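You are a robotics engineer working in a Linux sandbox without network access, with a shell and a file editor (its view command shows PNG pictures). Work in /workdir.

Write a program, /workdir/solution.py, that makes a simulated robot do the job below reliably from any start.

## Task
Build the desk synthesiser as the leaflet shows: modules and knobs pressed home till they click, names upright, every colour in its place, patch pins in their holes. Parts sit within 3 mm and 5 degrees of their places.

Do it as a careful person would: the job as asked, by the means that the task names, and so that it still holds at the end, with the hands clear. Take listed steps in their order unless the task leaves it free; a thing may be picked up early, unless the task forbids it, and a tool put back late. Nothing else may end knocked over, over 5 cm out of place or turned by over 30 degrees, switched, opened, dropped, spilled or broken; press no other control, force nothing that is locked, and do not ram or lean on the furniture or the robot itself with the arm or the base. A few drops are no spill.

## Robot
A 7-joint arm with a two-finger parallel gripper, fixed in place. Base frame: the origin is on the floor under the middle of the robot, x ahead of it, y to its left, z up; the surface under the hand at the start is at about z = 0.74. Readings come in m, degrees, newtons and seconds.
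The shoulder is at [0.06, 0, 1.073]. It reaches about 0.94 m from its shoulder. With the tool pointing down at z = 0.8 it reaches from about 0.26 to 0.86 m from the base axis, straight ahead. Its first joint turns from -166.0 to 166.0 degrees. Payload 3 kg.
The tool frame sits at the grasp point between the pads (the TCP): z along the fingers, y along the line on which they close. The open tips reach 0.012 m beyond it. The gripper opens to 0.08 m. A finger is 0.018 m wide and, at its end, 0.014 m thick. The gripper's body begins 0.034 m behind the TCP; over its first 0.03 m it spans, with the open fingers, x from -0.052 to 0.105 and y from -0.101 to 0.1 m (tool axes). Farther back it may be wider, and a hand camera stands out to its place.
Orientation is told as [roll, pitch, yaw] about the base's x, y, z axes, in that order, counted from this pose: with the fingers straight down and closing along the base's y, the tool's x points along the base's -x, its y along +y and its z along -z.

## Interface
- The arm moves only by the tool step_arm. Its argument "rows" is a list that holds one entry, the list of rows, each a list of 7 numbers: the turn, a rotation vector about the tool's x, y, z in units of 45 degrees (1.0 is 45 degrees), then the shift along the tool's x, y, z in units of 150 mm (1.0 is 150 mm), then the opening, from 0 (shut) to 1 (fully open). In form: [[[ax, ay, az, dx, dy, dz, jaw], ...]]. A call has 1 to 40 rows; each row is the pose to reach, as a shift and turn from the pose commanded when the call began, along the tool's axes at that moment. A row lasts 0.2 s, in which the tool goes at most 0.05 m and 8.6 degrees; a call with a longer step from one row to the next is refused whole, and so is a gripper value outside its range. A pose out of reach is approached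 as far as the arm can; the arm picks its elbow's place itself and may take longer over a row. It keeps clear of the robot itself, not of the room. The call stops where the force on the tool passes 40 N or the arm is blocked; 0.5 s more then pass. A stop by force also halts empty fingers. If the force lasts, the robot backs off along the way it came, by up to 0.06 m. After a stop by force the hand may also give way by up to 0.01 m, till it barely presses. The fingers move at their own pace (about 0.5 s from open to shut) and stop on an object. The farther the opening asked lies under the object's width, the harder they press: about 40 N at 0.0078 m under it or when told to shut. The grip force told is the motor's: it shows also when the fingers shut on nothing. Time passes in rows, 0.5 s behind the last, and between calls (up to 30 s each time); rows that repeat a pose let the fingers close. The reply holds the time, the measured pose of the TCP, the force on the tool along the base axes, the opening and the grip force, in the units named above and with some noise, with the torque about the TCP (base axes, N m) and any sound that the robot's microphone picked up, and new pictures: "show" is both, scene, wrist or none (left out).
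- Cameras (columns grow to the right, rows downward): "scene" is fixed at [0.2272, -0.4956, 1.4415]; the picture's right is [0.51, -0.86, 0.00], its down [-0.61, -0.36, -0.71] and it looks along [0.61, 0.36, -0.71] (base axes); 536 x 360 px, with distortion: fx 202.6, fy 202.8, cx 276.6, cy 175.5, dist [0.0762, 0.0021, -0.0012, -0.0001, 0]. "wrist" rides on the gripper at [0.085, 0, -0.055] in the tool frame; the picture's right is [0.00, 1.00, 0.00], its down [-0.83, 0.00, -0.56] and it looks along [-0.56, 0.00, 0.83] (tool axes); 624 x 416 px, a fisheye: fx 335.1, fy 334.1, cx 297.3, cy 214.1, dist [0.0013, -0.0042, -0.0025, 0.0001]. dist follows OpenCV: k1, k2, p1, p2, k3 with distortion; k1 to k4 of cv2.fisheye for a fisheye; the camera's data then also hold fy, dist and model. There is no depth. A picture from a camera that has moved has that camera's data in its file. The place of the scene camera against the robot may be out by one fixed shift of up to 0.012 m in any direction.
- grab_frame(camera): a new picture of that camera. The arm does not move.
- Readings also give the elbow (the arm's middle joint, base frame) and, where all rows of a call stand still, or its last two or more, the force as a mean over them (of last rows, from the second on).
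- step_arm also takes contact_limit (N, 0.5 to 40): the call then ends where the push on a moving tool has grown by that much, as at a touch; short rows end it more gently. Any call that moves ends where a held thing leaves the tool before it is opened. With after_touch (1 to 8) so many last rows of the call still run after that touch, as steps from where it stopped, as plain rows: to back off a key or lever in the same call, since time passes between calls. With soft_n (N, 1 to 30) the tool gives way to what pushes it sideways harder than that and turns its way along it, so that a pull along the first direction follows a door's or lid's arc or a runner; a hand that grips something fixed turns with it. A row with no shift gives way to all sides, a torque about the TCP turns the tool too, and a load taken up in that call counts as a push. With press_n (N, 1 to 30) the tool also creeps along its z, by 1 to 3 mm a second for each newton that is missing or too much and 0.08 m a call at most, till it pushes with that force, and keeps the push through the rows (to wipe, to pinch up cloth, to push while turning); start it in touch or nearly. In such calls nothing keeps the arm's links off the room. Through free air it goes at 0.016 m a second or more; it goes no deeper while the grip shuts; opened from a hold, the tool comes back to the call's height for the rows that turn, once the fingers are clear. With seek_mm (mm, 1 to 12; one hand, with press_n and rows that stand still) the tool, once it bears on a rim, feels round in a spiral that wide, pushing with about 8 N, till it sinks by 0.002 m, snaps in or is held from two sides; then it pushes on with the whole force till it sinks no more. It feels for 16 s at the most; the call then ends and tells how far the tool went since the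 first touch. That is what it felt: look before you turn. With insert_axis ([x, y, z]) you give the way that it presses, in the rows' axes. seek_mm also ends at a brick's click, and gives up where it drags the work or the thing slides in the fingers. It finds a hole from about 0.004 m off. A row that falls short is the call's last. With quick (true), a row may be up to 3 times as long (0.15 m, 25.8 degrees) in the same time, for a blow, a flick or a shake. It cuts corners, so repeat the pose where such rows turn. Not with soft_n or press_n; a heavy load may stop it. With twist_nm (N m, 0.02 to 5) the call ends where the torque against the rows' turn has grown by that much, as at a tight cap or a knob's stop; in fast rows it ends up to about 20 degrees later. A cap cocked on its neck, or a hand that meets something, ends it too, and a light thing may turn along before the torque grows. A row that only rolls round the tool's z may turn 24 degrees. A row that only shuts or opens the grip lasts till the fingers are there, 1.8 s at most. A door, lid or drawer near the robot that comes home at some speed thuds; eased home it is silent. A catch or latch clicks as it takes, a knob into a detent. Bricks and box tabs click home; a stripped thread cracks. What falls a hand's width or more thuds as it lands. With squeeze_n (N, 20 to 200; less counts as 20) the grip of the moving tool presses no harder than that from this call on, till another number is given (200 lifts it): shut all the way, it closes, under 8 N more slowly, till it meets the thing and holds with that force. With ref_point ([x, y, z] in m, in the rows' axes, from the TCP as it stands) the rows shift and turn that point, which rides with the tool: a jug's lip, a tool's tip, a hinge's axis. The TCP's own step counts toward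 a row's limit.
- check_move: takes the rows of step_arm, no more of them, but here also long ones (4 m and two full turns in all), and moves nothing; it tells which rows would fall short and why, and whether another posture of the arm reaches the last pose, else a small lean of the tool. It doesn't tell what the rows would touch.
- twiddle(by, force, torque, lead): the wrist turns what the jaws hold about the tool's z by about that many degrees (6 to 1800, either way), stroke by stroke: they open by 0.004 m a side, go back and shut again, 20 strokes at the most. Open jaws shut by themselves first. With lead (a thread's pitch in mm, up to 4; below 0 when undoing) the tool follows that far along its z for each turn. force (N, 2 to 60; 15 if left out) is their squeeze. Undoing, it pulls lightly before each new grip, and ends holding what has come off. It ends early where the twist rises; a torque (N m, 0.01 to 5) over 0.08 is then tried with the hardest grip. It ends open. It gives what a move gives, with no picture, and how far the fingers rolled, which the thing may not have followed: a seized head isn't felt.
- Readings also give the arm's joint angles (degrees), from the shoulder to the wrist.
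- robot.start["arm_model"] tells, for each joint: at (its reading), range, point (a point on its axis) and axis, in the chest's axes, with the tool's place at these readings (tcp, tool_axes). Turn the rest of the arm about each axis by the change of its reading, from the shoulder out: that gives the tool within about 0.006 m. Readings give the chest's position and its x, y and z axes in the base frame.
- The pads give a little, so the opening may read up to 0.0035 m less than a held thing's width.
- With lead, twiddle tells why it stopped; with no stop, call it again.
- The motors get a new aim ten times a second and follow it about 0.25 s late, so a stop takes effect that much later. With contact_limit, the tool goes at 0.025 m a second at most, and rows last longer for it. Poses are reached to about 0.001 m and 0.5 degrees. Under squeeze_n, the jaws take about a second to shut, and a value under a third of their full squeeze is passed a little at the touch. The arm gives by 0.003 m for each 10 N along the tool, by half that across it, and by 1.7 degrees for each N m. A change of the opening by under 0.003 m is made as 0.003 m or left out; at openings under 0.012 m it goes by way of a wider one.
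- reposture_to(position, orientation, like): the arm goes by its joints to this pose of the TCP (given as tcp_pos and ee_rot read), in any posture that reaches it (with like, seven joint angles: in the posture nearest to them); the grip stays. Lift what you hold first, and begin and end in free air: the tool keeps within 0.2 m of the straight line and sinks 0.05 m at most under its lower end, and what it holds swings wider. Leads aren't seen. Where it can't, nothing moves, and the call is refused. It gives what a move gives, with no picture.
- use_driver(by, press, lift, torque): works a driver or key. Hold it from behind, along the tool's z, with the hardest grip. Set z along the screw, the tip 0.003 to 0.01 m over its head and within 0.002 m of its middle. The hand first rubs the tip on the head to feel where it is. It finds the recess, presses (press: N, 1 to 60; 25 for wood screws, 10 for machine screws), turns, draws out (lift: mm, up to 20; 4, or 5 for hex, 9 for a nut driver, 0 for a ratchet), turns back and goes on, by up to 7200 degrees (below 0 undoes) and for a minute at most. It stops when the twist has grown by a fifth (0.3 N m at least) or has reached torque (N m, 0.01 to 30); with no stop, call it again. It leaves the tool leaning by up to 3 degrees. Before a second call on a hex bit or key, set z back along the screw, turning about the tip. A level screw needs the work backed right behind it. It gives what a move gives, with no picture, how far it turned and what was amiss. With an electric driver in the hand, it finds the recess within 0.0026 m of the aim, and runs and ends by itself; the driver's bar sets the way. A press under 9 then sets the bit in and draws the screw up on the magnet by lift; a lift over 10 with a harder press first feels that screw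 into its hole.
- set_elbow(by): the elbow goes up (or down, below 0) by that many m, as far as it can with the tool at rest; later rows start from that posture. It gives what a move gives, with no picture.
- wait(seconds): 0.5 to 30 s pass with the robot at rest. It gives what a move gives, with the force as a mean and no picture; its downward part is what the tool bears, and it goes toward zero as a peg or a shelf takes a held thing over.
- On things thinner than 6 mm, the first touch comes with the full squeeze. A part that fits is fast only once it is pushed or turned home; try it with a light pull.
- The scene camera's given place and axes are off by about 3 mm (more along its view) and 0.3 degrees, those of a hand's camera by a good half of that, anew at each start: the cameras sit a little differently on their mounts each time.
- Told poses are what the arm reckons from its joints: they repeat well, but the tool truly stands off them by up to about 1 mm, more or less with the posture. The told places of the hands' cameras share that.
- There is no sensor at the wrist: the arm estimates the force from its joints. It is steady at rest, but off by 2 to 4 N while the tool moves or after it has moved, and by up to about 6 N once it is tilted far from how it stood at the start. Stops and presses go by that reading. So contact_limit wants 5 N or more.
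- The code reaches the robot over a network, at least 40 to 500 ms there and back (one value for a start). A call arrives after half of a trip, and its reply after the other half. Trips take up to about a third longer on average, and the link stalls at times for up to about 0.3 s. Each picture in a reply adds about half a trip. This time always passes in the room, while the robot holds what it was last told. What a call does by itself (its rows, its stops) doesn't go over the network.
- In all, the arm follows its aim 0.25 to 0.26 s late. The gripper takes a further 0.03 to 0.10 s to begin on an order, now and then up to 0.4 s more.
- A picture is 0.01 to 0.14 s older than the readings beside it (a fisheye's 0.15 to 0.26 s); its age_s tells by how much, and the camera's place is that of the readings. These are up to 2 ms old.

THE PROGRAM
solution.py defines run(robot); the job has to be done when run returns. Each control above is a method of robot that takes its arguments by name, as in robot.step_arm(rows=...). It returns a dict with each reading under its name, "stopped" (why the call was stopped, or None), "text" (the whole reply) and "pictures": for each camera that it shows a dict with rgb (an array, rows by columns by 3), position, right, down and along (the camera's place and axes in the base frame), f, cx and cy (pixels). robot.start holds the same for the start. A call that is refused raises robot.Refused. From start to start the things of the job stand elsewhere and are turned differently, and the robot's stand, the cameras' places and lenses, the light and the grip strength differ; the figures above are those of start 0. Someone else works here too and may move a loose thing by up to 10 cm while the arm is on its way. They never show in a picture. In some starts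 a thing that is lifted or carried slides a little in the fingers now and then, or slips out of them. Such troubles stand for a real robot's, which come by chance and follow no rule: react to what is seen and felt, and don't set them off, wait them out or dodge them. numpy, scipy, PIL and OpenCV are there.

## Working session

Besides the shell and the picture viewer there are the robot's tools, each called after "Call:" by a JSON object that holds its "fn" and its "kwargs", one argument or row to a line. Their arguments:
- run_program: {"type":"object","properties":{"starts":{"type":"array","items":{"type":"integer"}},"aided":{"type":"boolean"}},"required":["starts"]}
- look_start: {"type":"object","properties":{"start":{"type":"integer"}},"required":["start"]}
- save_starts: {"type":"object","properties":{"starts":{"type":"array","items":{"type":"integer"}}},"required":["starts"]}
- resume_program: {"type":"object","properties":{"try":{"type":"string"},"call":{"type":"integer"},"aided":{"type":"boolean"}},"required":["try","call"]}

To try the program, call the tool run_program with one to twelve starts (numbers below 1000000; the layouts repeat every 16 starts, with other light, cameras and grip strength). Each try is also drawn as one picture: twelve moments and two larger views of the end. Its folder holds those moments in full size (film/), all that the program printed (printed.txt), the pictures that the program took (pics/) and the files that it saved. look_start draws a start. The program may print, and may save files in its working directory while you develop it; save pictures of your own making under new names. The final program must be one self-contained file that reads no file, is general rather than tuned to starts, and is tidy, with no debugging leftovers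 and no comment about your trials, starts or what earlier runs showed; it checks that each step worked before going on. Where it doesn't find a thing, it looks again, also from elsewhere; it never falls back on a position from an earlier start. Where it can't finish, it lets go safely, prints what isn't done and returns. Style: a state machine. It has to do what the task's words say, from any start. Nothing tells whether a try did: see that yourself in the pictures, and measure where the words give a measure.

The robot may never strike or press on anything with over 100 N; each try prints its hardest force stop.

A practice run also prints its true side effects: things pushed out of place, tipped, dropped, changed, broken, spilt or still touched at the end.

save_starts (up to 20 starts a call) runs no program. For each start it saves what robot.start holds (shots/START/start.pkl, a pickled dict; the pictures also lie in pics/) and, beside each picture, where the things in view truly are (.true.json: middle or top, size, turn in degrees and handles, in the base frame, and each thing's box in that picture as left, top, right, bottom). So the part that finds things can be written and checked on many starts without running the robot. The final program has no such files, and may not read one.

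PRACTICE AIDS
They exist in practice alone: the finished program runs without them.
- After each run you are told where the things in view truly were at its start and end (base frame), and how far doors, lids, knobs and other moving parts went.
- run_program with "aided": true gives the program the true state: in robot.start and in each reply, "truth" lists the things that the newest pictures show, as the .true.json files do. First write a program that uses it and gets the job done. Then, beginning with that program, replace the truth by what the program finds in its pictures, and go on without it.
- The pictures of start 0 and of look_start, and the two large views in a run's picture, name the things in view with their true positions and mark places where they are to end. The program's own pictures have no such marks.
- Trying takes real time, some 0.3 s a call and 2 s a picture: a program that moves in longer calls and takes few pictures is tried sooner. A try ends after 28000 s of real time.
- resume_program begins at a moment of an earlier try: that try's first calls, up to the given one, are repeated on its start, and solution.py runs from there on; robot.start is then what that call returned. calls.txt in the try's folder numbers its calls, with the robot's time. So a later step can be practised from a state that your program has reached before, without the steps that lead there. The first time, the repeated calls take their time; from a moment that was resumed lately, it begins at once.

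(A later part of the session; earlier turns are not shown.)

```bash
cd /workdir && wc -l src/*.py && cat dev/build.sh
```

```text
  133 src/10_base.py
  194 src/20_arm.py
  302 src/30_view.py
  193 src/35_parts.py
  208 src/40_room.py
  214 src/45_plan.py
 1244 total
#!/bin/sh
cd /workdir && cat src/*.py > dev/sol.py
```

```bash
cd /workdir && cat src/10_base.py src/20_arm.py
```

```text
"""Builds the desk synthesiser: modules into the case, knobs onto the shafts, pins into the holes.

Lengths are in metres and angles in degrees. The case's frame has x toward the patch panel and
y toward the end where the names stand; a module's frame has y toward its name.
"""
import itertools
import math
from dataclasses import dataclass, field, replace

import cv2
import numpy as np
from scipy import ndimage
from scipy.optimize import least_squares
from scipy.spatial.transform import Rotation

UP = np.array([0.0, 0.0, 1.0])

# The leaflet: modules from left to right with their upper and lower knobs, then the pins.
MODULES = (('oscillator', 'silver', ('red', 'black')),
           ('filter', 'blue', ('cream', 'black')),
           ('envelope', 'orange', ('black', 'cream')),
           ('echo', 'green', ('cream', 'red')),
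           ('output', 'black', ('red',)))
PINS = (('red', 'A1'), ('red', 'C2'), ('yellow', 'B3'), ('yellow', 'D4'),
        ('green', 'D1'), ('green', 'A4'))

# Heights above the floor.
DESK = 0.740
BOARD = DESK + 0.006
RIM = DESK + 0.009
BLOCK = DESK + 0.021
PATCH_PANEL = DESK + 0.040
MODULE_PANEL = DESK + 0.042

# Sizes of the parts, and the places in the case's frame.
CASE_HALF = np.array([0.180, 0.070])
MODULE_HALF = np.array([0.0225, 0.064])
MODULE_HEIGHT = 0.028
TAB_HALF = np.array([0.0045, 0.011])
TAB_HEIGHT = 0.018
SHAFTS = (0.034, -0.034)
SHAFT_HEIGHT = 0.013
BAYS = -0.141 + 0.0455 * np.arange(5)
HOLES = np.array([(0.088 + 0.022 * column, 0.022 - 0.022 * row)
                  for column in range(4) for row in range(4)])
TRAY_HALF = np.array([0.085, 0.140])
RIM_WIDTH = 0.0035
BLOCK_HALF = np.array([0.070, 0.040])
BLOCK_Y = 0.085
BLOCK_HOLES = np.array([(x, BLOCK_Y + y) for x in (-0.05, 0.0, 0.05) for y in (-0.025, 0.025)])
RADIUS = {'knob': 0.008, 'pin': 0.006}
LENGTH = {'knob': 0.017, 'pin': 0.020}
TIP_RADIUS = 0.0023
TIP_LENGTH = 0.013

FULL_OPENING = 0.08
STRAIGHT_ELBOW = 34.0

# The hand camera's place and line of sight in the tool's frame.
CAMERA = np.array([0.085, 0.0, -0.055])
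SIGHT = np.array([-0.562, 0.0, 0.827])


def unit(v):
    return v / np.maximum(np.linalg.norm(v, axis=-1, keepdims=True), 1e-12)


def wrap(angle):
    return (angle + 180.0) % 360.0 - 180.0


def bearing(v):
    return np.degrees(np.arctan2(v[..., 1], v[..., 0]))


def heading(yaw, rise=0.0):
    """Unit vectors at these bearings, rising by so many degrees."""
    yaw, rise = np.broadcast_arrays(np.radians(yaw), np.radians(rise))
    return np.stack([np.cos(yaw) * np.cos(rise), np.sin(yaw) * np.cos(rise), np.sin(rise)], -1)


def tool_axes(yaw, tilt):
    """The tool's axes as columns; it closes level, and a tilt above 0 lifts the camera's side."""
    yaw, tilt = np.broadcast_arrays(yaw, tilt)
    return np.stack([-heading(yaw, -tilt), heading(yaw + 90.0), heading(yaw, -90.0 - tilt)], -1)


def lattice(*axes):
    """All combinations of the values, one to a row."""
    return np.stack(np.meshgrid(*axes, indexing='ij'), -1).reshape(-1, len(axes))


def outline(half, step):
    """Points round a rectangle and their outward normals."""
    points, normals = [], []
    for axis, sign in itertools.product((0, 1), (-1, 1)):
        side = half[1 - axis]
        along = np.linspace(-side, side, max(2, int(2 * side / step)) + 2)[1:-1]
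        points.append(np.insert(along[:, None], axis, sign * half[axis], 1))
        normals.append(np.tile(sign * np.eye(2)[axis], (len(along), 1)))
    return np.concatenate(points), np.concatenate(normals)


def spread(poses, points):
    """Flat points of a thing's frame in the room, for poses given as rows of x, y, z, yaw."""
    poses = np.asarray(poses, float)[..., None, :]
    points = np.asarray(points, float)
    return (poses[..., :3] + points[..., :1] * heading(poses[..., 3])
            + points[..., 1:2] * heading(poses[..., 3] + 90.0))


@dataclass
class Frame:
    """A flat thing's middle, at the height of its face, and its turn."""
    x: float
    y: float
    z: float
    yaw: float

    @property
    def row(self):
        return np.array([self.x, self.y, self.z, self.yaw])

    def at(self, x=0.0, y=0.0, z=None):
        point = spread(self.row, [(x, y)])[0]
        return point if z is None else np.append(point[:2], z)

    def local(self, points):
        offset = np.asarray(points)[..., :2] - (self.x, self.y)
        return np.stack([offset @ heading(self.yaw)[:2], offset @ heading(self.yaw + 90.0)[:2]], -1)

    def covers(self, points, half):
        return (np.abs(self.local(points)) <= half).all(-1)


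# ----------------------------------------------------------------------------------- the arm

@dataclass
class Pose:
    """The tool's place, yaw and tilt."""
    place: np.ndarray
    yaw: float
    tilt: float

    @property
    def axes(self):
        return tool_axes(self.yaw, self.tilt)

    def moved(self, shift):
        return replace(self, place=self.place + shift)

    def at_height(self, z):
        return replace(self, place=np.append(self.place[:2], z))


class Kinematics:
    """The arm as seven turns about the axes given in the arm model."""

    def __init__(self, start):
        model = start['arm_model']
        origin, chest = np.array(start['chest position']), np.array(start['chest axes']).T
        self.zero = np.radians(model['at'])
        self.limits = np.radians(model['range']).T
        self.points = origin + np.array(model['point']) @ chest.T
        self.axes = unit(np.array(model['axis']) @ chest.T)
        self.tcp = origin + chest @ np.array(model['tcp'])
        self.tool = Rotation.from_matrix(chest @ np.array(model['tool_axes']).T).as_matrix()
        self.shoulder = self.points[0]

    def azimuth(self, places):
        return bearing(places - self.shoulder)

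    def radius(self, places):
        return np.linalg.norm((places - self.shoulder)[..., :2], axis=-1)

    def roll(self, places, yaws):
        """About the last joint's angle for this yaw of the tool."""
        middle = np.degrees(self.limits[:, 6].mean())
        return middle + wrap(self.azimuth(places) - yaws - middle)

    def forward(self, joints):
        """Tool place, tool axes, joint points and joint axes for a batch of postures."""
        turn, shift = np.tile(np.eye(3), (len(joints), 1, 1)), np.zeros((len(joints), 3))
        points, axes = np.empty((2, len(joints), 7, 3))
        for i, axis in enumerate(self.axes):
            points[:, i], axes[:, i] = turn @ self.points[i] + shift, turn @ axis
            turn = turn @ Rotation.from_rotvec(np.outer(joints[:, i] - self.zero[i], axis)).as_matrix()
            shift = points[:, i] - turn @ self.points[i]
        return turn @ self.tcp + shift, turn @ self.tool, points, axes

    def solve(self, places, axes, joints, steps=25):
        """Postures for these tool poses near the given ones, and the degrees they have to spare."""
        for step in range(steps + 1):
            at, now, points, pivots = self.forward(joints)
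            turn = Rotation.from_matrix(axes @ now.transpose(0, 2, 1)).as_rotvec()
            miss = np.concatenate([places - at, 0.25 * turn], 1)
            size = np.linalg.norm(miss, axis=1)
            if step == steps or size.max() < 2e-4:
                break
            rates = np.concatenate([np.cross(pivots, at[:, None] - points), 0.25 * pivots], 2)
            damped = rates.transpose(0, 2, 1) @ rates + (1e-4 + 0.1 * size ** 2)[:, None, None] * np.eye(6)
            joints = np.clip(joints + (rates @ np.linalg.solve(damped, miss[..., None]))[..., 0], *self.limits)
        spare = np.degrees(np.minimum(joints - self.limits[0], self.limits[1] - joints).min(1))
        spare = np.minimum(spare, np.degrees(joints[:, 3]) - STRAIGHT_ELBOW)
        return joints, np.where(size < 1e-3, spare, -1.0)

    def posture(self, places, yaws, tilts):
        """Postures with the elbow up for these tool poses, and the degrees they have to spare."""
        seeds = np.tile([0.0, 25.0, 0.0, 110.0, 0.0, 45.0, 0.0], (len(places), 1))
        seeds[:, 0], seeds[:, 6] = self.azimuth(places), self.roll(places, yaws)
        return self.solve(places, tool_axes(yaws, tilts), np.clip(np.radians(seeds), *self.limits))

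    def follows(self, joints, poses):
        """Whether the arm can run through these poses from this posture."""
        joints = joints[None]
        for pose in poses:
            after, spare = self.solve(pose.place[None], pose.axes[None], joints, steps=8)
            if spare[0] < 1.0 or np.abs(after - joints).max() > 0.6:
                return False
            joints = after
        return True


class Slipped(Exception):
    """The held thing has left the fingers."""


class Hindered(Exception):
    """A move could not be made as planned."""


class Arm:
    """Moves the tool in the base frame and keeps the latest readings."""

    def __init__(self, robot):
        self.robot = robot
        self.kinematics = Kinematics(robot.start)
        self.reply = robot.start
        self.opening = FULL_OPENING
        self.held_width = None

    @property
    def place(self):
        return np.array(self.reply['tcp_pos'])

    @property
    def axes(self):
        return Rotation.from_euler('xyz', self.reply['ee_rot'], degrees=True).as_matrix() @ tool_axes(0.0, 0.0)

    @property
    def pose(self):
        yaw = float(bearing(self.axes[:, 1])) - 90.0
        return Pose(self.place, yaw, math.degrees(math.atan2(-self.axes[:, 2] @ heading(yaw), -self.axes[2, 2])))

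    @property
    def joints(self):
        return np.radians(self.reply['joint angles'])

    @property
    def width(self):
        return self.reply['grip_width']

    @property
    def clicked(self):
        return any(line.startswith('heard') and ('snap' in line or 'click' in line)
                   for line in self.reply['text'].split('\n'))

    def send(self, steps, show='none', **options):
        """One call of step_arm with these turns and shifts; whether it ran to its end."""
        rows = [[*map(float, step), self.opening / FULL_OPENING] for step in steps]
        self.reply = self.robot.step_arm(rows=[rows], show=show, **options)
        self.check_hold()
        return not self.reply['stopped'] and 'out of reach' not in self.reply['text']

    def check_hold(self):
        if self.held_width is not None and self.width < min(0.004, self.held_width / 2):
            self.held_width = None
            raise Slipped()

    def run(self, poses, show='none', **options):
        """Runs through poses that lie a row apart; whether the tool came to the last."""
        for first in range(0, len(poses), 40):
            place, axes = self.place, self.axes
            steps = [np.append(Rotation.from_matrix(axes.T @ pose.axes).as_rotvec() / (np.pi / 4),
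                               (pose.place - place) @ axes / 0.15) for pose in poses[first:first + 40]]
            if not self.send(steps, show if first + 40 >= len(poses) else 'none', **options):
                return False
        return True

    def go(self, goal, step=0.03, rest=1, **options):
        return self.run(line(self.pose, goal, step) + [goal] * rest, **options)

    def rest(self, rows=1, **options):
        return self.send(np.zeros((rows, 6)), **options)

    def open_to(self, opening):
        self.held_width = None
        self.opening = min(opening, FULL_OPENING)
        self.rest(3)

    def shut(self):
        self.opening = 0.0
        self.rest(4)

    def seek(self, force, reach):
        """Presses straight down, feeling round for the way in if the part bears on a rim."""
        self.rest(3, press_n=force, seek_mm=reach, insert_axis=[float(-z) for z in self.axes[2]])

    def reposture(self, goal):
        """Goes to the pose by the joints, into the posture with the elbow up."""
        joints, _ = self.kinematics.posture(goal.place[None], np.array([goal.yaw]), np.array([goal.tilt]))
        angles = Rotation.from_matrix(goal.axes @ tool_axes(0.0, 0.0)).as_euler('xyz', degrees=True)
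        try:
            self.reply = self.robot.reposture_to(position=goal.place.tolist(), orientation=angles.tolist(),
                                                 like=np.degrees(joints[0]).tolist())
        except self.robot.Refused as refusal:
            raise Hindered(str(refusal)) from None
        self.check_hold()


def line(start, goal, step, turn=None):
    """Poses a row apart from start to goal; turn is the change of yaw, if not the short way."""
    turn = wrap(goal.yaw - start.yaw) if turn is None else turn
    shift, lean = goal.place - start.place, goal.tilt - start.tilt
    count = max(1, math.ceil(np.linalg.norm(shift) / step), math.ceil(math.hypot(turn, lean) / 7.0))
    return [Pose(start.place + share * shift, start.yaw + share * turn, start.tilt + share * lean)
            for share in np.arange(1, count + 1) / count]
```

```bash
cd /workdir && cat src/30_view.py src/35_parts.py
```

```text
# ---------------------------------------------------------------------------------- pictures

class View:
    """A picture of the hand camera, with its lens and its corrected place."""

    def __init__(self, picture, opening):
        self.told = picture
        self.focal = np.array([picture['f'], picture['fy']])
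        self.middle = np.array([picture['cx'], picture['cy']])
        self.lens = np.append(picture['dist'][::-1], 1.0)
        self.rgb = picture['rgb'].astype(np.float32)
        self.log = np.log(cv2.GaussianBlur(self.rgb, (0, 0), 0.7) + 6.0)
        self.relief = shades(cv2.GaussianBlur(self.rgb, (0, 0), 0.6) + 8.0) * np.float32([1.5, 1.5, 5])
        self.tints = {}
        self.correct(np.zeros(6))
        self.clear = self.unhidden(opening)

    def correct(self, mount):
        """Applies the camera's shift and turn on its mount, given in its own axes."""
        axes = np.column_stack([self.told[name] for name in ('right', 'down', 'along')])
        self.position = self.told['position'] + axes @ mount[:3]
        self.axes = axes @ Rotation.from_rotvec(mount[3:]).as_matrix()

    def balance(self, white):
        """Rates every pixel for every colour, taking this log colour as that of the patch panel."""
        red, light, blue = np.moveaxis(self.log - np.float32(white), -1, 0)
        a, b = red - light, light - blue
        warmth, hue = 0.56 * a + 0.83 * b, 0.83 * a - 0.56 * b
        plain = ramp(np.abs(hue), 0.25, 0.12)
        paleness = light - 2.5 * warmth
        around = cv2.medianBlur(np.uint8(np.clip(200 + 60 * paleness, 0, 255)), 61) / 60 - 200 / 60
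        self.tints = {
            'red': ramp(a - 0.7 * np.maximum(b, 0), 0.25, 0.45),
            'green': ramp(0.3 * b - a, 0.1, 0.25) * ramp(b, -0.1, 0.05),
            'yellow': ramp(b - 1.5 * a, 0.12, 0.3) * ramp(a, -0.2, -0.05),
            'blue': ramp(-b, 0.22, 0.35) * ramp(a - b, -0.25, -0.05),
            'orange': ramp(a, 0.36, 0.47) * ramp(b, 0.3, 0.45),
            'black': ramp(-light - 5 * np.maximum(warmth, -0.03), 0.5, 0.9) * plain,
            'silver': ramp(warmth, 0.07, 0.01) * ramp(light, -1.0, -0.7) * plain,
            'cream': (ramp(paleness - around.astype(np.float32), 0.05, 0.25) * plain
                      * ramp(warmth, 0.24, 0.14) * ramp(light + 3 * warmth, -0.9, -0.55))}

    def unhidden(self, opening):
        """Marks the pixels that show neither the hand nor the rim of the lens."""
        rows, columns = np.indices(self.rgb.shape[:2])
        radius = np.hypot(columns - self.middle[0], rows - self.middle[1]) / self.focal[0]
        clear = ((radius < 1.0) & (rows < self.middle[1] + 0.48 * self.focal[1])).astype(np.uint8)
        clear[[0, 1, -2, -1]] = clear[:, [0, 1, -2, -1]] = 0
        camera_axes = np.column_stack([(0, 1, 0), np.cross(SIGHT, (0, 1, 0)), SIGHT])
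        for side in (-1, 1):
            corners = np.concatenate([lattice((-0.013, 0.013), (-0.003, 0.018), (0.015, -0.01)),
                                      lattice((-0.014, 0.014), (0.0, 0.032), (-0.02, -0.04))])
            corners[:, 1] = side * (corners[:, 1] + opening / 2)
            pixels = self.through_lens((corners - CAMERA) @ camera_axes)
            cv2.fillConvexPoly(clear, cv2.convexHull(pixels.astype(np.int32)), 0)
        return clear

    def through_lens(self, rays):
        across = np.hypot(rays[..., 0], rays[..., 1]) + 1e-12
        angle = np.arctan2(across, rays[..., 2])
        scale = angle * np.polyval(self.lens, angle ** 2) / across
        return rays[..., :2] * scale[..., None] * self.focal + self.middle

    def project(self, points):
        return self.through_lens((points - self.position) @ self.axes)

    def on_level(self, pixels, z):
        """Where the rays through these pixels meet the height z."""
        flat = (np.asarray(pixels, float) - self.middle) / self.focal
        radius = np.linalg.norm(flat, axis=-1, keepdims=True)
        angle = radius / np.polyval(self.lens, radius ** 2)
        rays = np.concatenate([unit(flat) * np.sin(angle), np.cos(angle)], -1) @ self.axes.T
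        return self.position + rays * (z - self.position[2]) / np.minimum(rays[..., 2:], -0.05)

    def sees(self, points):
        return sample(self.clear, self.project(points), cv2.INTER_NEAREST) > 0

    def plan(self, image, frame, half, step):
        """The image laid on the frame's plane, rows along its y, and where that is in sight."""
        x, y = plan_axes(half, step)
        pixels = self.project(spread(frame.row, np.stack(np.meshgrid(x, y), -1).reshape(-1, 2)))
        pixels = pixels.reshape(len(y), len(x), 2)
        return sample(image, pixels), sample(self.clear, pixels, cv2.INTER_NEAREST) > 0


def sample(image, pixels, method=cv2.INTER_LINEAR):
    shape = pixels.shape[:-1]
    flat = pixels.reshape(-1, 2).astype(np.float32)
    padded = np.pad(flat, ((0, -len(flat) % 256), (0, 0))).reshape(-1, 256, 2)
    values = cv2.remap(image, padded, None, method)
    return values.reshape(-1, *image.shape[2:])[:len(flat)].reshape(*shape, *image.shape[2:])


def ramp(value, low, high):
    return np.clip((value - low) / (high - low), 0, 1)


def shades(rgb):
    """Redness, yellowness and a little of the brightness; light and shadow change them little."""
    red, green, blue = np.moveaxis(np.log(rgb + 6.0), -1, 0)
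    return np.stack([red - green, green - blue, 0.2 * green], -1).astype(np.float32)


def plan_axes(half, step):
    return [step * np.arange(-round(h / step), round(h / step) + 1) for h in half]


class Drawing:
    """A plan of a thing, painted from boxes and discs, to be matched against pictures."""

    def __init__(self, half, step, ground):
        self.half, self.step = np.array(half), step
        self.x, self.y = np.meshgrid(*plan_axes(half, step))
        self.image = np.tile(np.float32(ground), (*self.x.shape, 1))

    def paint(self, depth, colour):
        share = np.clip(0.5 + depth / (1.5 * self.step), 0, 1)[..., None]
        self.image += np.float32(share * (np.array(colour) - self.image))

    def box(self, x, y, half, colour):
        self.paint(np.minimum(half[0] - abs(self.x - x), half[1] - abs(self.y - y)), colour)

    def disc(self, x, y, radius, colour):
        self.paint(radius - np.hypot(self.x - x, self.y - y), colour)

    def match(self, view, frame, half, turns):
        """The best match in the view round the frame, as its score and its pose."""
        blur = 0.4 * self.step * view.focal[0] / np.linalg.norm(view.position - frame.at())
        plan, seen = view.plan(cv2.GaussianBlur(view.rgb, (0, 0), blur), frame, half, self.step)
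        plan, pattern = shades(plan), shades(self.image)
        best = (0.0, frame)
        if seen.mean() < 0.2:
            return best
        mean = plan[seen].mean(0)
        plan[~seen] = mean
        size = plan.shape[1::-1]
        middle = (np.array(size) - 1) / 2
        for turn in turns:
            turned = cv2.warpAffine(plan, cv2.getRotationMatrix2D(tuple(middle), float(turn), 1.0),
                                    size, borderValue=mean.tolist())
            scores = cv2.matchTemplate(turned, pattern, cv2.TM_CCOEFF_NORMED)
            _, score, _, corner = cv2.minMaxLoc(np.nan_to_num(scores))
            if best[0] < score < 0.999:
                offset = (corner + (np.array(self.x.shape[::-1]) - 1) / 2 - middle) * self.step
                turned_frame = replace(frame, yaw=frame.yaw + turn)
                best = (score, Frame(*turned_frame.at(*offset), turned_frame.yaw))
        return best


def search(views, draw, z):
    """Poses at the height z of the thing that draw(step) paints, with scores, the best first."""
    coarse, fine = draw(0.005), draw(0.002)
    found = []
    for view in views:
        frame = Frame(*view.on_level(view.middle - (0, 30), z), 0.0)
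        _, frame = coarse.match(view, frame, (0.5, 0.5), np.arange(0, 360, 5))
        found.append(fine.match(view, frame, fine.half + 0.03, np.arange(-4, 5)))
    return sorted(found, key=lambda item: -item[0])


def find_holes(view, frame, holes, pattern, play):
    """The holes in sight within play of their expected places: their numbers and pixels."""
    grey = view.rgb.mean(2)
    image = cv2.GaussianBlur(pattern.image, (0, 0), 1.2)
    numbers, pixels = [], []
    for number, hole in enumerate(holes):
        about = Frame(*frame.at(*hole), frame.yaw)
        plan, seen = view.plan(grey, about, pattern.half + play, pattern.step)
        scores = cv2.matchTemplate(plan, image, cv2.TM_CCOEFF_NORMED)
        _, score, _, (x, y) = cv2.minMaxLoc(scores)
        if score > 0.7 and seen.all() and 0 < min(x, y) and max(x, y) < len(scores) - 1:
            peak = np.array([x + vertex(scores[y, x - 1:x + 2]), y + vertex(scores[y - 1:y + 2, x])])
            numbers.append(number)
            pixels.append(view.project(about.at(*(peak - (len(scores) - 1) / 2) * pattern.step)))
    return numbers, np.reshape(pixels, (-1, 2))


def vertex(three):
    return 0.5 * (three[0] - three[2]) / min(three[0] - 2 * three[1] + three[2], -1e-9)


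def fit_holes(views, frame, holes, pattern, play, mount=None):
    """Fits the frame, and the camera's mount if given, to its holes; None if too few agree."""
    sightings = [(view, *find_holes(view, frame, holes, pattern, play)) for view in views]
    sightings = [sighting for sighting in sightings if len(sighting[1]) >= 2 + len(holes) // 4]
    if len(sightings) < (1 if mount is None else 3):
        return None

    def misses(x):
        pose = frame.row + (*x[:2] / 1000, 0, x[2])
        doubts = []
        if mount is not None:
            pose[2] += x[3] / 1000
            doubts = [x[3:] / (1, 3, 3, 3, 6, 6, 6)]
            for view in views:
                view.correct(x[4:] / 1000)
        return np.concatenate([(view.project(spread(pose, holes[numbers])) - pixels).ravel()
                               for view, numbers, pixels in sightings] + doubts)

    first = np.zeros(3) if mount is None else np.append(np.zeros(4), 1000 * mount)
    best = least_squares(misses, first, loss='soft_l1', f_scale=0.5).x
    if np.median(np.abs(misses(best))) > 1.2:
        return None
    if mount is not None:
        mount[:] = best[4:] / 1000
    return Frame(*(frame.row + (*best[:2] / 1000, 0, best[2])))


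def edge_score(views, points, normals, slack, weights=1.0):
    """How sharply the pictures change across these points; one score for each row of points."""
    total, count = 0.0, 0.0
    for view in views:
        pixel = np.linalg.norm(points.reshape(-1, 3)[0] - view.position) / view.focal[0]
        step = normals * (pixel + slack)
        outside, inside = view.project(points + step), view.project(points - step)
        change = np.linalg.norm(sample(view.relief, outside) - sample(view.relief, inside), axis=-1)
        seen = sample(view.clear, outside, cv2.INTER_NEAREST) * weights
        total = total + (seen * change / (change + 0.25)).sum(-1)
        count = count + seen.sum(-1)
    return total / (count + 0.05 * points.shape[-2])


def tint_score(views, points, colour):
    """The share of these points that has the colour; one score for each row of points."""
    total, count = 0.0, 1e-6
    for view in views:
        pixels = view.project(points)
        seen = sample(view.clear, pixels, cv2.INTER_NEAREST)
        total = total + (seen * sample(view.tints[colour], pixels)).sum(-1)
        count = count + seen.sum(-1)
    return total / count


def climb(score, start, scale, slack=0.0, rounds=9, count=150):
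    """Finds the best row by scattering ever nearer round the best ones so far."""
    random = np.random.default_rng(0)
    best = np.atleast_2d(start).astype(float)
    for done in range(rounds):
        size = 3 * count if done == 0 else count
        trials = best[np.arange(size) % len(best)]
        trials = trials + 0.62 ** done * np.array(scale) * random.standard_normal(trials.shape)
        trials = np.concatenate([best, trials])
        scores = score(trials, slack * max(0.0, 1 - done / 4))
        best = trials[np.argsort(-scores)[:max(2, 14 - 2 * done)]]
    return best[0], float(scores.max())


# ---------------------------------------------------------------------- the case and the tray

PAINT = {'silver': (170, 168, 165), 'blue': (35, 70, 140), 'orange': (200, 95, 30),
         'green': (65, 130, 70), 'black': (45, 45, 48), 'cream': (205, 195, 165),
         'oak': (160, 115, 70), 'pine': (195, 165, 120)}


def draw_case(step, fitted):
    """The case from above, with so many modules in it."""
    drawing = Drawing(CASE_HALF, step, (85, 55, 40))
    drawing.box(0, 0, (0.168, 0.080), (55, 55, 60))
    drawing.box(BAYS[2], 0, (0.115, 0.056), (110, 110, 110))
    for bay, x in enumerate(BAYS):
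        if bay < fitted:
            drawing.box(x, 0, MODULE_HALF, PAINT[MODULES[bay][1]])
        else:
            drawing.box(x, 0, (0.020, 0.052), (24, 40, 24))
    drawing.box(0.116, 0, (0.052, 0.055), PAINT['cream'])
    for x, y in HOLES:
        drawing.disc(x, y, 0.004, (70, 65, 55))
    return drawing


def fit_case(views, case, play, mount=None):
    socket = Drawing((0.007, 0.007), 0.00035, (200,))
    for radius, shade in ((0.0050, 70), (0.0040, 200), (0.0026, 25)):
        socket.disc(0, 0, radius, (shade,))
    return fit_holes(views, case, HOLES, socket, play, mount)


def draw_tray(step):
    """The knobs' board from above, with the pins' block at its far end."""
    drawing = Drawing(TRAY_HALF + 0.015, step, PAINT['oak'])
    drawing.box(0, 0, TRAY_HALF - 0.003, PAINT['pine'])
    drawing.box(0, BLOCK_Y, BLOCK_HALF, PAINT['oak'])
    for x, y in BLOCK_HOLES:
        drawing.disc(x, y, 0.003, (40, 30, 20))
    return drawing


def fit_tray(views, tray, play):
    """The tray's pose that best suits the edges in these views, with its score."""
    lines = [(outline(TRAY_HALF, 0.02), 0.0, RIM), (outline(TRAY_HALF - RIM_WIDTH, 0.02), 0.0, RIM),
             (outline(BLOCK_HALF, 0.006), BLOCK_Y, BLOCK)]
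    points = np.concatenate([edge[0] + (0, y) for edge, y, _ in lines])
    normals = np.concatenate([edge[1] for edge, _, _ in lines])
    lift = np.concatenate([np.full(len(edge[0]), z - RIM) for edge, _, z in lines])[:, None] * UP

    def score(poses, slack):
        return edge_score(views, spread(poses, points) + lift, spread(poses * (0, 0, 0, 1), normals), slack)

    row, quality = climb(score, tray.row, (play, play, 0, 300 * play), slack=play / 3)
    return quality, Frame(*row)


def panel_colour(views, case):
    """The log colour of the patch panel between its holes."""
    points = spread(case.row, HOLES[[0, 1, 2, 4, 5, 6, 8, 9, 10]] + (0.011, -0.011))
    colours = [sample(view.log, view.project(points[view.sees(points)])) for view in views
               if view.sees(points).any()]
    colours = np.concatenate(colours)
    unclipped = colours[colours.max(1) < np.log(250)]
    return np.median(unclipped if len(unclipped) > 5 else colours, 0)


# ------------------------------------------------------------------------------- the modules

def module_seeds(views, colour):
    """Rough poses of panels of this colour, with scores, the best first."""
    step = 0.004
    shape = Drawing(MODULE_HALF + 0.012, step, (-0.6,))
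    shape.box(0, 0, MODULE_HALF, (1.0,))
    seeds = []
    for view in views:
        frame = Frame(*view.on_level(view.middle - (0, 30), BOARD + MODULE_HEIGHT), 0.0)
        plan, seen = view.plan(view.tints[colour], frame, (0.45, 0.45), step)
        x, y = plan_axes((0.45, 0.45), step)
        scores = []
        for yaw in range(0, 180, 10):
            kernel = np.pad(shape.image[..., 0], ((4, 4), (14, 14)))
            middle = (np.array(kernel.shape[::-1]) - 1) / 2
            kernel = cv2.warpAffine(kernel, cv2.getRotationMatrix2D(tuple(middle), -yaw, 1.0),
                                    kernel.shape[::-1])
            scores.append(cv2.filter2D(plan * seen, -1, kernel / kernel[kernel > 0].sum()))
        best = np.max(scores, 0)
        for row, column in peaks(best, 0.3, 15):
            yaw = 10.0 * np.argmax([score[row, column] for score in scores])
            seeds.append((float(best[row, column]), Frame(*frame.at(x[column], y[row]), yaw)))
    return sorted(seeds, key=lambda item: -item[0])


def peaks(image, least, size):
    return np.argwhere((image > least) & (image == ndimage.maximum_filter(image, size)))


def fit_module(views, module, colour, play, rise=0.0):
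    """The panel's pose that best suits these views, with its score; either end may be the name."""
    edge, edge_normals = outline(MODULE_HALF, 0.008)
    tab, tab_normals = outline(TAB_HALF, 0.005)
    points, normals = np.concatenate([edge, tab]), np.concatenate([edge_normals, tab_normals])
    lift = np.append(np.zeros(len(edge)), np.full(len(tab), TAB_HEIGHT))[:, None] * UP

    def score(poses, slack):
        inner, outer = (tint_score(views, spread(poses, edge + side * (0.002 + slack) * edge_normals), colour)
                        for side in (-1, 1))
        sharp = edge_score(views, spread(poses, points) + lift, spread(poses * (0, 0, 0, 1), normals), slack)
        return 0.5 * (sharp + inner - 0.5 * outer)

    row, quality = climb(score, module.row, (play, play, rise, 700 * play), slack=play / 3, rounds=11)
    return quality, Frame(*row)


def name_lead(views, module):
    """Above 0 where the name lies at the frame's +y end and the jacks at the other, else below 0."""
    middle = lattice(np.linspace(-0.005, 0.005, 21), np.linspace(0.053, 0.059, 7))
    busy = []
    for end in (1, -1):
        points = spread(module.row, end * middle)
        busy.append(np.mean([sample(view.log, view.project(points)).mean(1).std() + 0.01
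                             for view in views if view.sees(points).all()] or [np.nan]))
    return float(np.nan_to_num(np.log(busy[0] / busy[1])))


# ---------------------------------------------------------------------------- knobs and pins

KINDS = {'red': ('knob', 'pin'), 'black': ('knob',), 'cream': ('knob',),
         'yellow': ('pin',), 'green': ('pin',)}


@dataclass(eq=False)
class Part:
    """A knob or a pin's head, its axis toward the end that goes in; or a panel, toward its name."""
    kind: str
    colour: str
    centre: np.ndarray
    axis: np.ndarray
    quality: float = 0.0
    way_known: bool = False
    failures: int = 0

    @property
    def standing(self):
        return abs(self.axis[2]) > 0.9

    @property
    def foot(self):
        rise = abs(self.axis[2])
        return self.centre[2] - rise * LENGTH[self.kind] / 2 - math.sqrt(1 - rise ** 2) * RADIUS[self.kind]


def cylinder_edges(view, centres, axes, radius, length):
    """A cylinder's outline and near rim as the view has them: points and outward normals."""
    toward = unit(view.position - centres)[:, None]
    axes = axes[:, None] * np.where((axes[:, None] * toward).sum(-1, keepdims=True) < 0, -1, 1)
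    facing = (axes * toward).sum(-1, keepdims=True)
    side = unit(np.cross(axes, toward))
    front, along = np.cross(side, axes), np.cross(side, toward) * -1
    arc = np.radians([15, 45, 75, 105, 135, 165])[:, None]
    points, normals = [], []
    for sign in (-1, 1):
        stations = length * np.linspace(-0.35, 0.35, 4)[:, None]
        points.append(stations * axes + sign * radius * side)
        normals.append(np.repeat(sign * side, len(stations), 1))
    for end, half in ((1, 1), (-1, -1), (1, -1)):
        points.append(end * length / 2 * axes + (radius - 0.0003) * (np.cos(arc) * side - half * np.sin(arc) * front))
        normals.append(unit(np.cos(arc) * facing * side + half * np.sin(arc) * along))
    return centres[:, None] + np.concatenate(points, 1), np.concatenate(normals, 1)


def cylinder_score(views, kind, colour, rows, slack):
    """Rates rows of x, y, z, yaw and rise as poses of a part of this kind and colour."""
    centres, axes = rows[:, :3], heading(rows[:, 3], rows[:, 4])
    scores = []
    for view in views:
        points, normals = cylinder_edges(view, centres, axes, RADIUS[kind], LENGTH[kind])
        rim, outward = points[:, :20], normals[:, :20] * (0.0015 + slack)
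        inner = np.concatenate([rim - outward, (rim + centres[:, None])[:, ::2] / 2], 1)
        tint = tint_score([view], inner, colour) - 0.8 * tint_score([view], rim + outward, colour)
        weights = np.where(np.arange(points.shape[1]) < 20, 1.0, 0.5)
        scores.append(0.65 * edge_score([view], points, normals, slack, weights) + 0.35 * tint)
    return np.mean(scores, 0)


def fit_part(views, colour, seed):
    """The knob or pin of this colour that best explains the views near the seed."""
    found = []
    for kind in KINDS[colour]:
        def score(rows, slack):
            return cylinder_score(views, kind, colour, rows, slack) - 0.001 * np.minimum(
                np.abs(rows[:, 4]), np.abs(90 - rows[:, 4]))

        lying = [(*seed, yaw, 0) for yaw in range(0, 180, 15)]
        for start, scale in (((*seed, 0, 90), (0.003, 0.003, 0.005, 0, 0)),
                             (lying, (0.003, 0.003, 0.005, 15, 12))):
            row, quality = climb(score, start, scale, slack=0.001, count=100)
            found.append(Part(kind, colour, row[:3], heading(row[3], row[4]), quality))
    return max(found, key=lambda part: part.quality)


def part_seeds(views, frame, half):
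    """Colours and rough places of the small blobs on which the views agree."""
    step = 0.002
    x, y = plan_axes(half, step)
    levels = DESK + np.array([0.008, 0.016, 0.026, 0.038, 0.052])
    colours = list(KINDS)
    images = [np.dstack([view.tints[colour] for colour in colours]) for view in views]
    blobs = []
    for z in levels:
        total, count = 0.0, 0
        for view, image in zip(views, images):
            plan, seen = view.plan(image, replace(frame, z=z), half, step)
            seen = cv2.erode(seen.astype(np.uint8), np.ones((9, 9)))[..., None]
            blob = cv2.GaussianBlur(plan, (0, 0), 2.0) - 1.2 * cv2.GaussianBlur(plan, (0, 0), 8.0)
            total, count = total + seen * np.log(np.maximum(blob, 0.02)), count + seen
        blobs.append(np.exp(total / np.maximum(count, 1)) * (count >= min(2, len(views))))
    blobs = np.array(blobs)
    return [(colour, frame.at(x[column], y[row], levels[blobs[:, row, column, k].argmax()]))
            for k, colour in enumerate(colours) for row, column in peaks(blobs[..., k].max(0), 0.15, 7)]


def tip_lead(views, part):
    """Above 0 where a brass tip shows at the end that the axis points to, else below 0."""
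    leads = []
    for end in (1, -1):
        stations = end * (LENGTH['pin'] / 2 + np.linspace(0.002, 0.010, 5))[:, None] * part.axis
        scores = []
        for view in views:
            side = unit(np.cross(part.axis, view.position - part.centre))
            normals = np.repeat([side, -side], len(stations), 0)
            points = part.centre + np.tile(stations, (2, 1)) + TIP_RADIUS * normals
            shifted = points + np.linspace(-0.0012, 0.0012, 7)[:, None, None] * side
            scores.append(edge_score([view], shifted, normals, 0.0).max())
        leads.append(np.mean(scores))
    return leads[0] - leads[1]


def bore_darkness(view, part, end):
    """How much darker the middle of a knob's end is than its rim; None if it is turned away."""
    face, normal = part.centre + end * LENGTH['knob'] / 2 * part.axis, end * part.axis
    if normal @ unit(view.position - face) < 0.4 or not view.sees(face[None])[0]:
        return None
    first = unit(np.cross(normal, (0.3, 0.5, 0.8)))
    ring = heading(np.arange(0, 360, 30))[:, :2] @ np.array([first, np.cross(normal, first)])
    middle, rim = (np.median(sample(view.log, view.project(face + radius * ring)).mean(1))
                   for radius in (0.0012, 0.0052))
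    return float(rim - middle)
```

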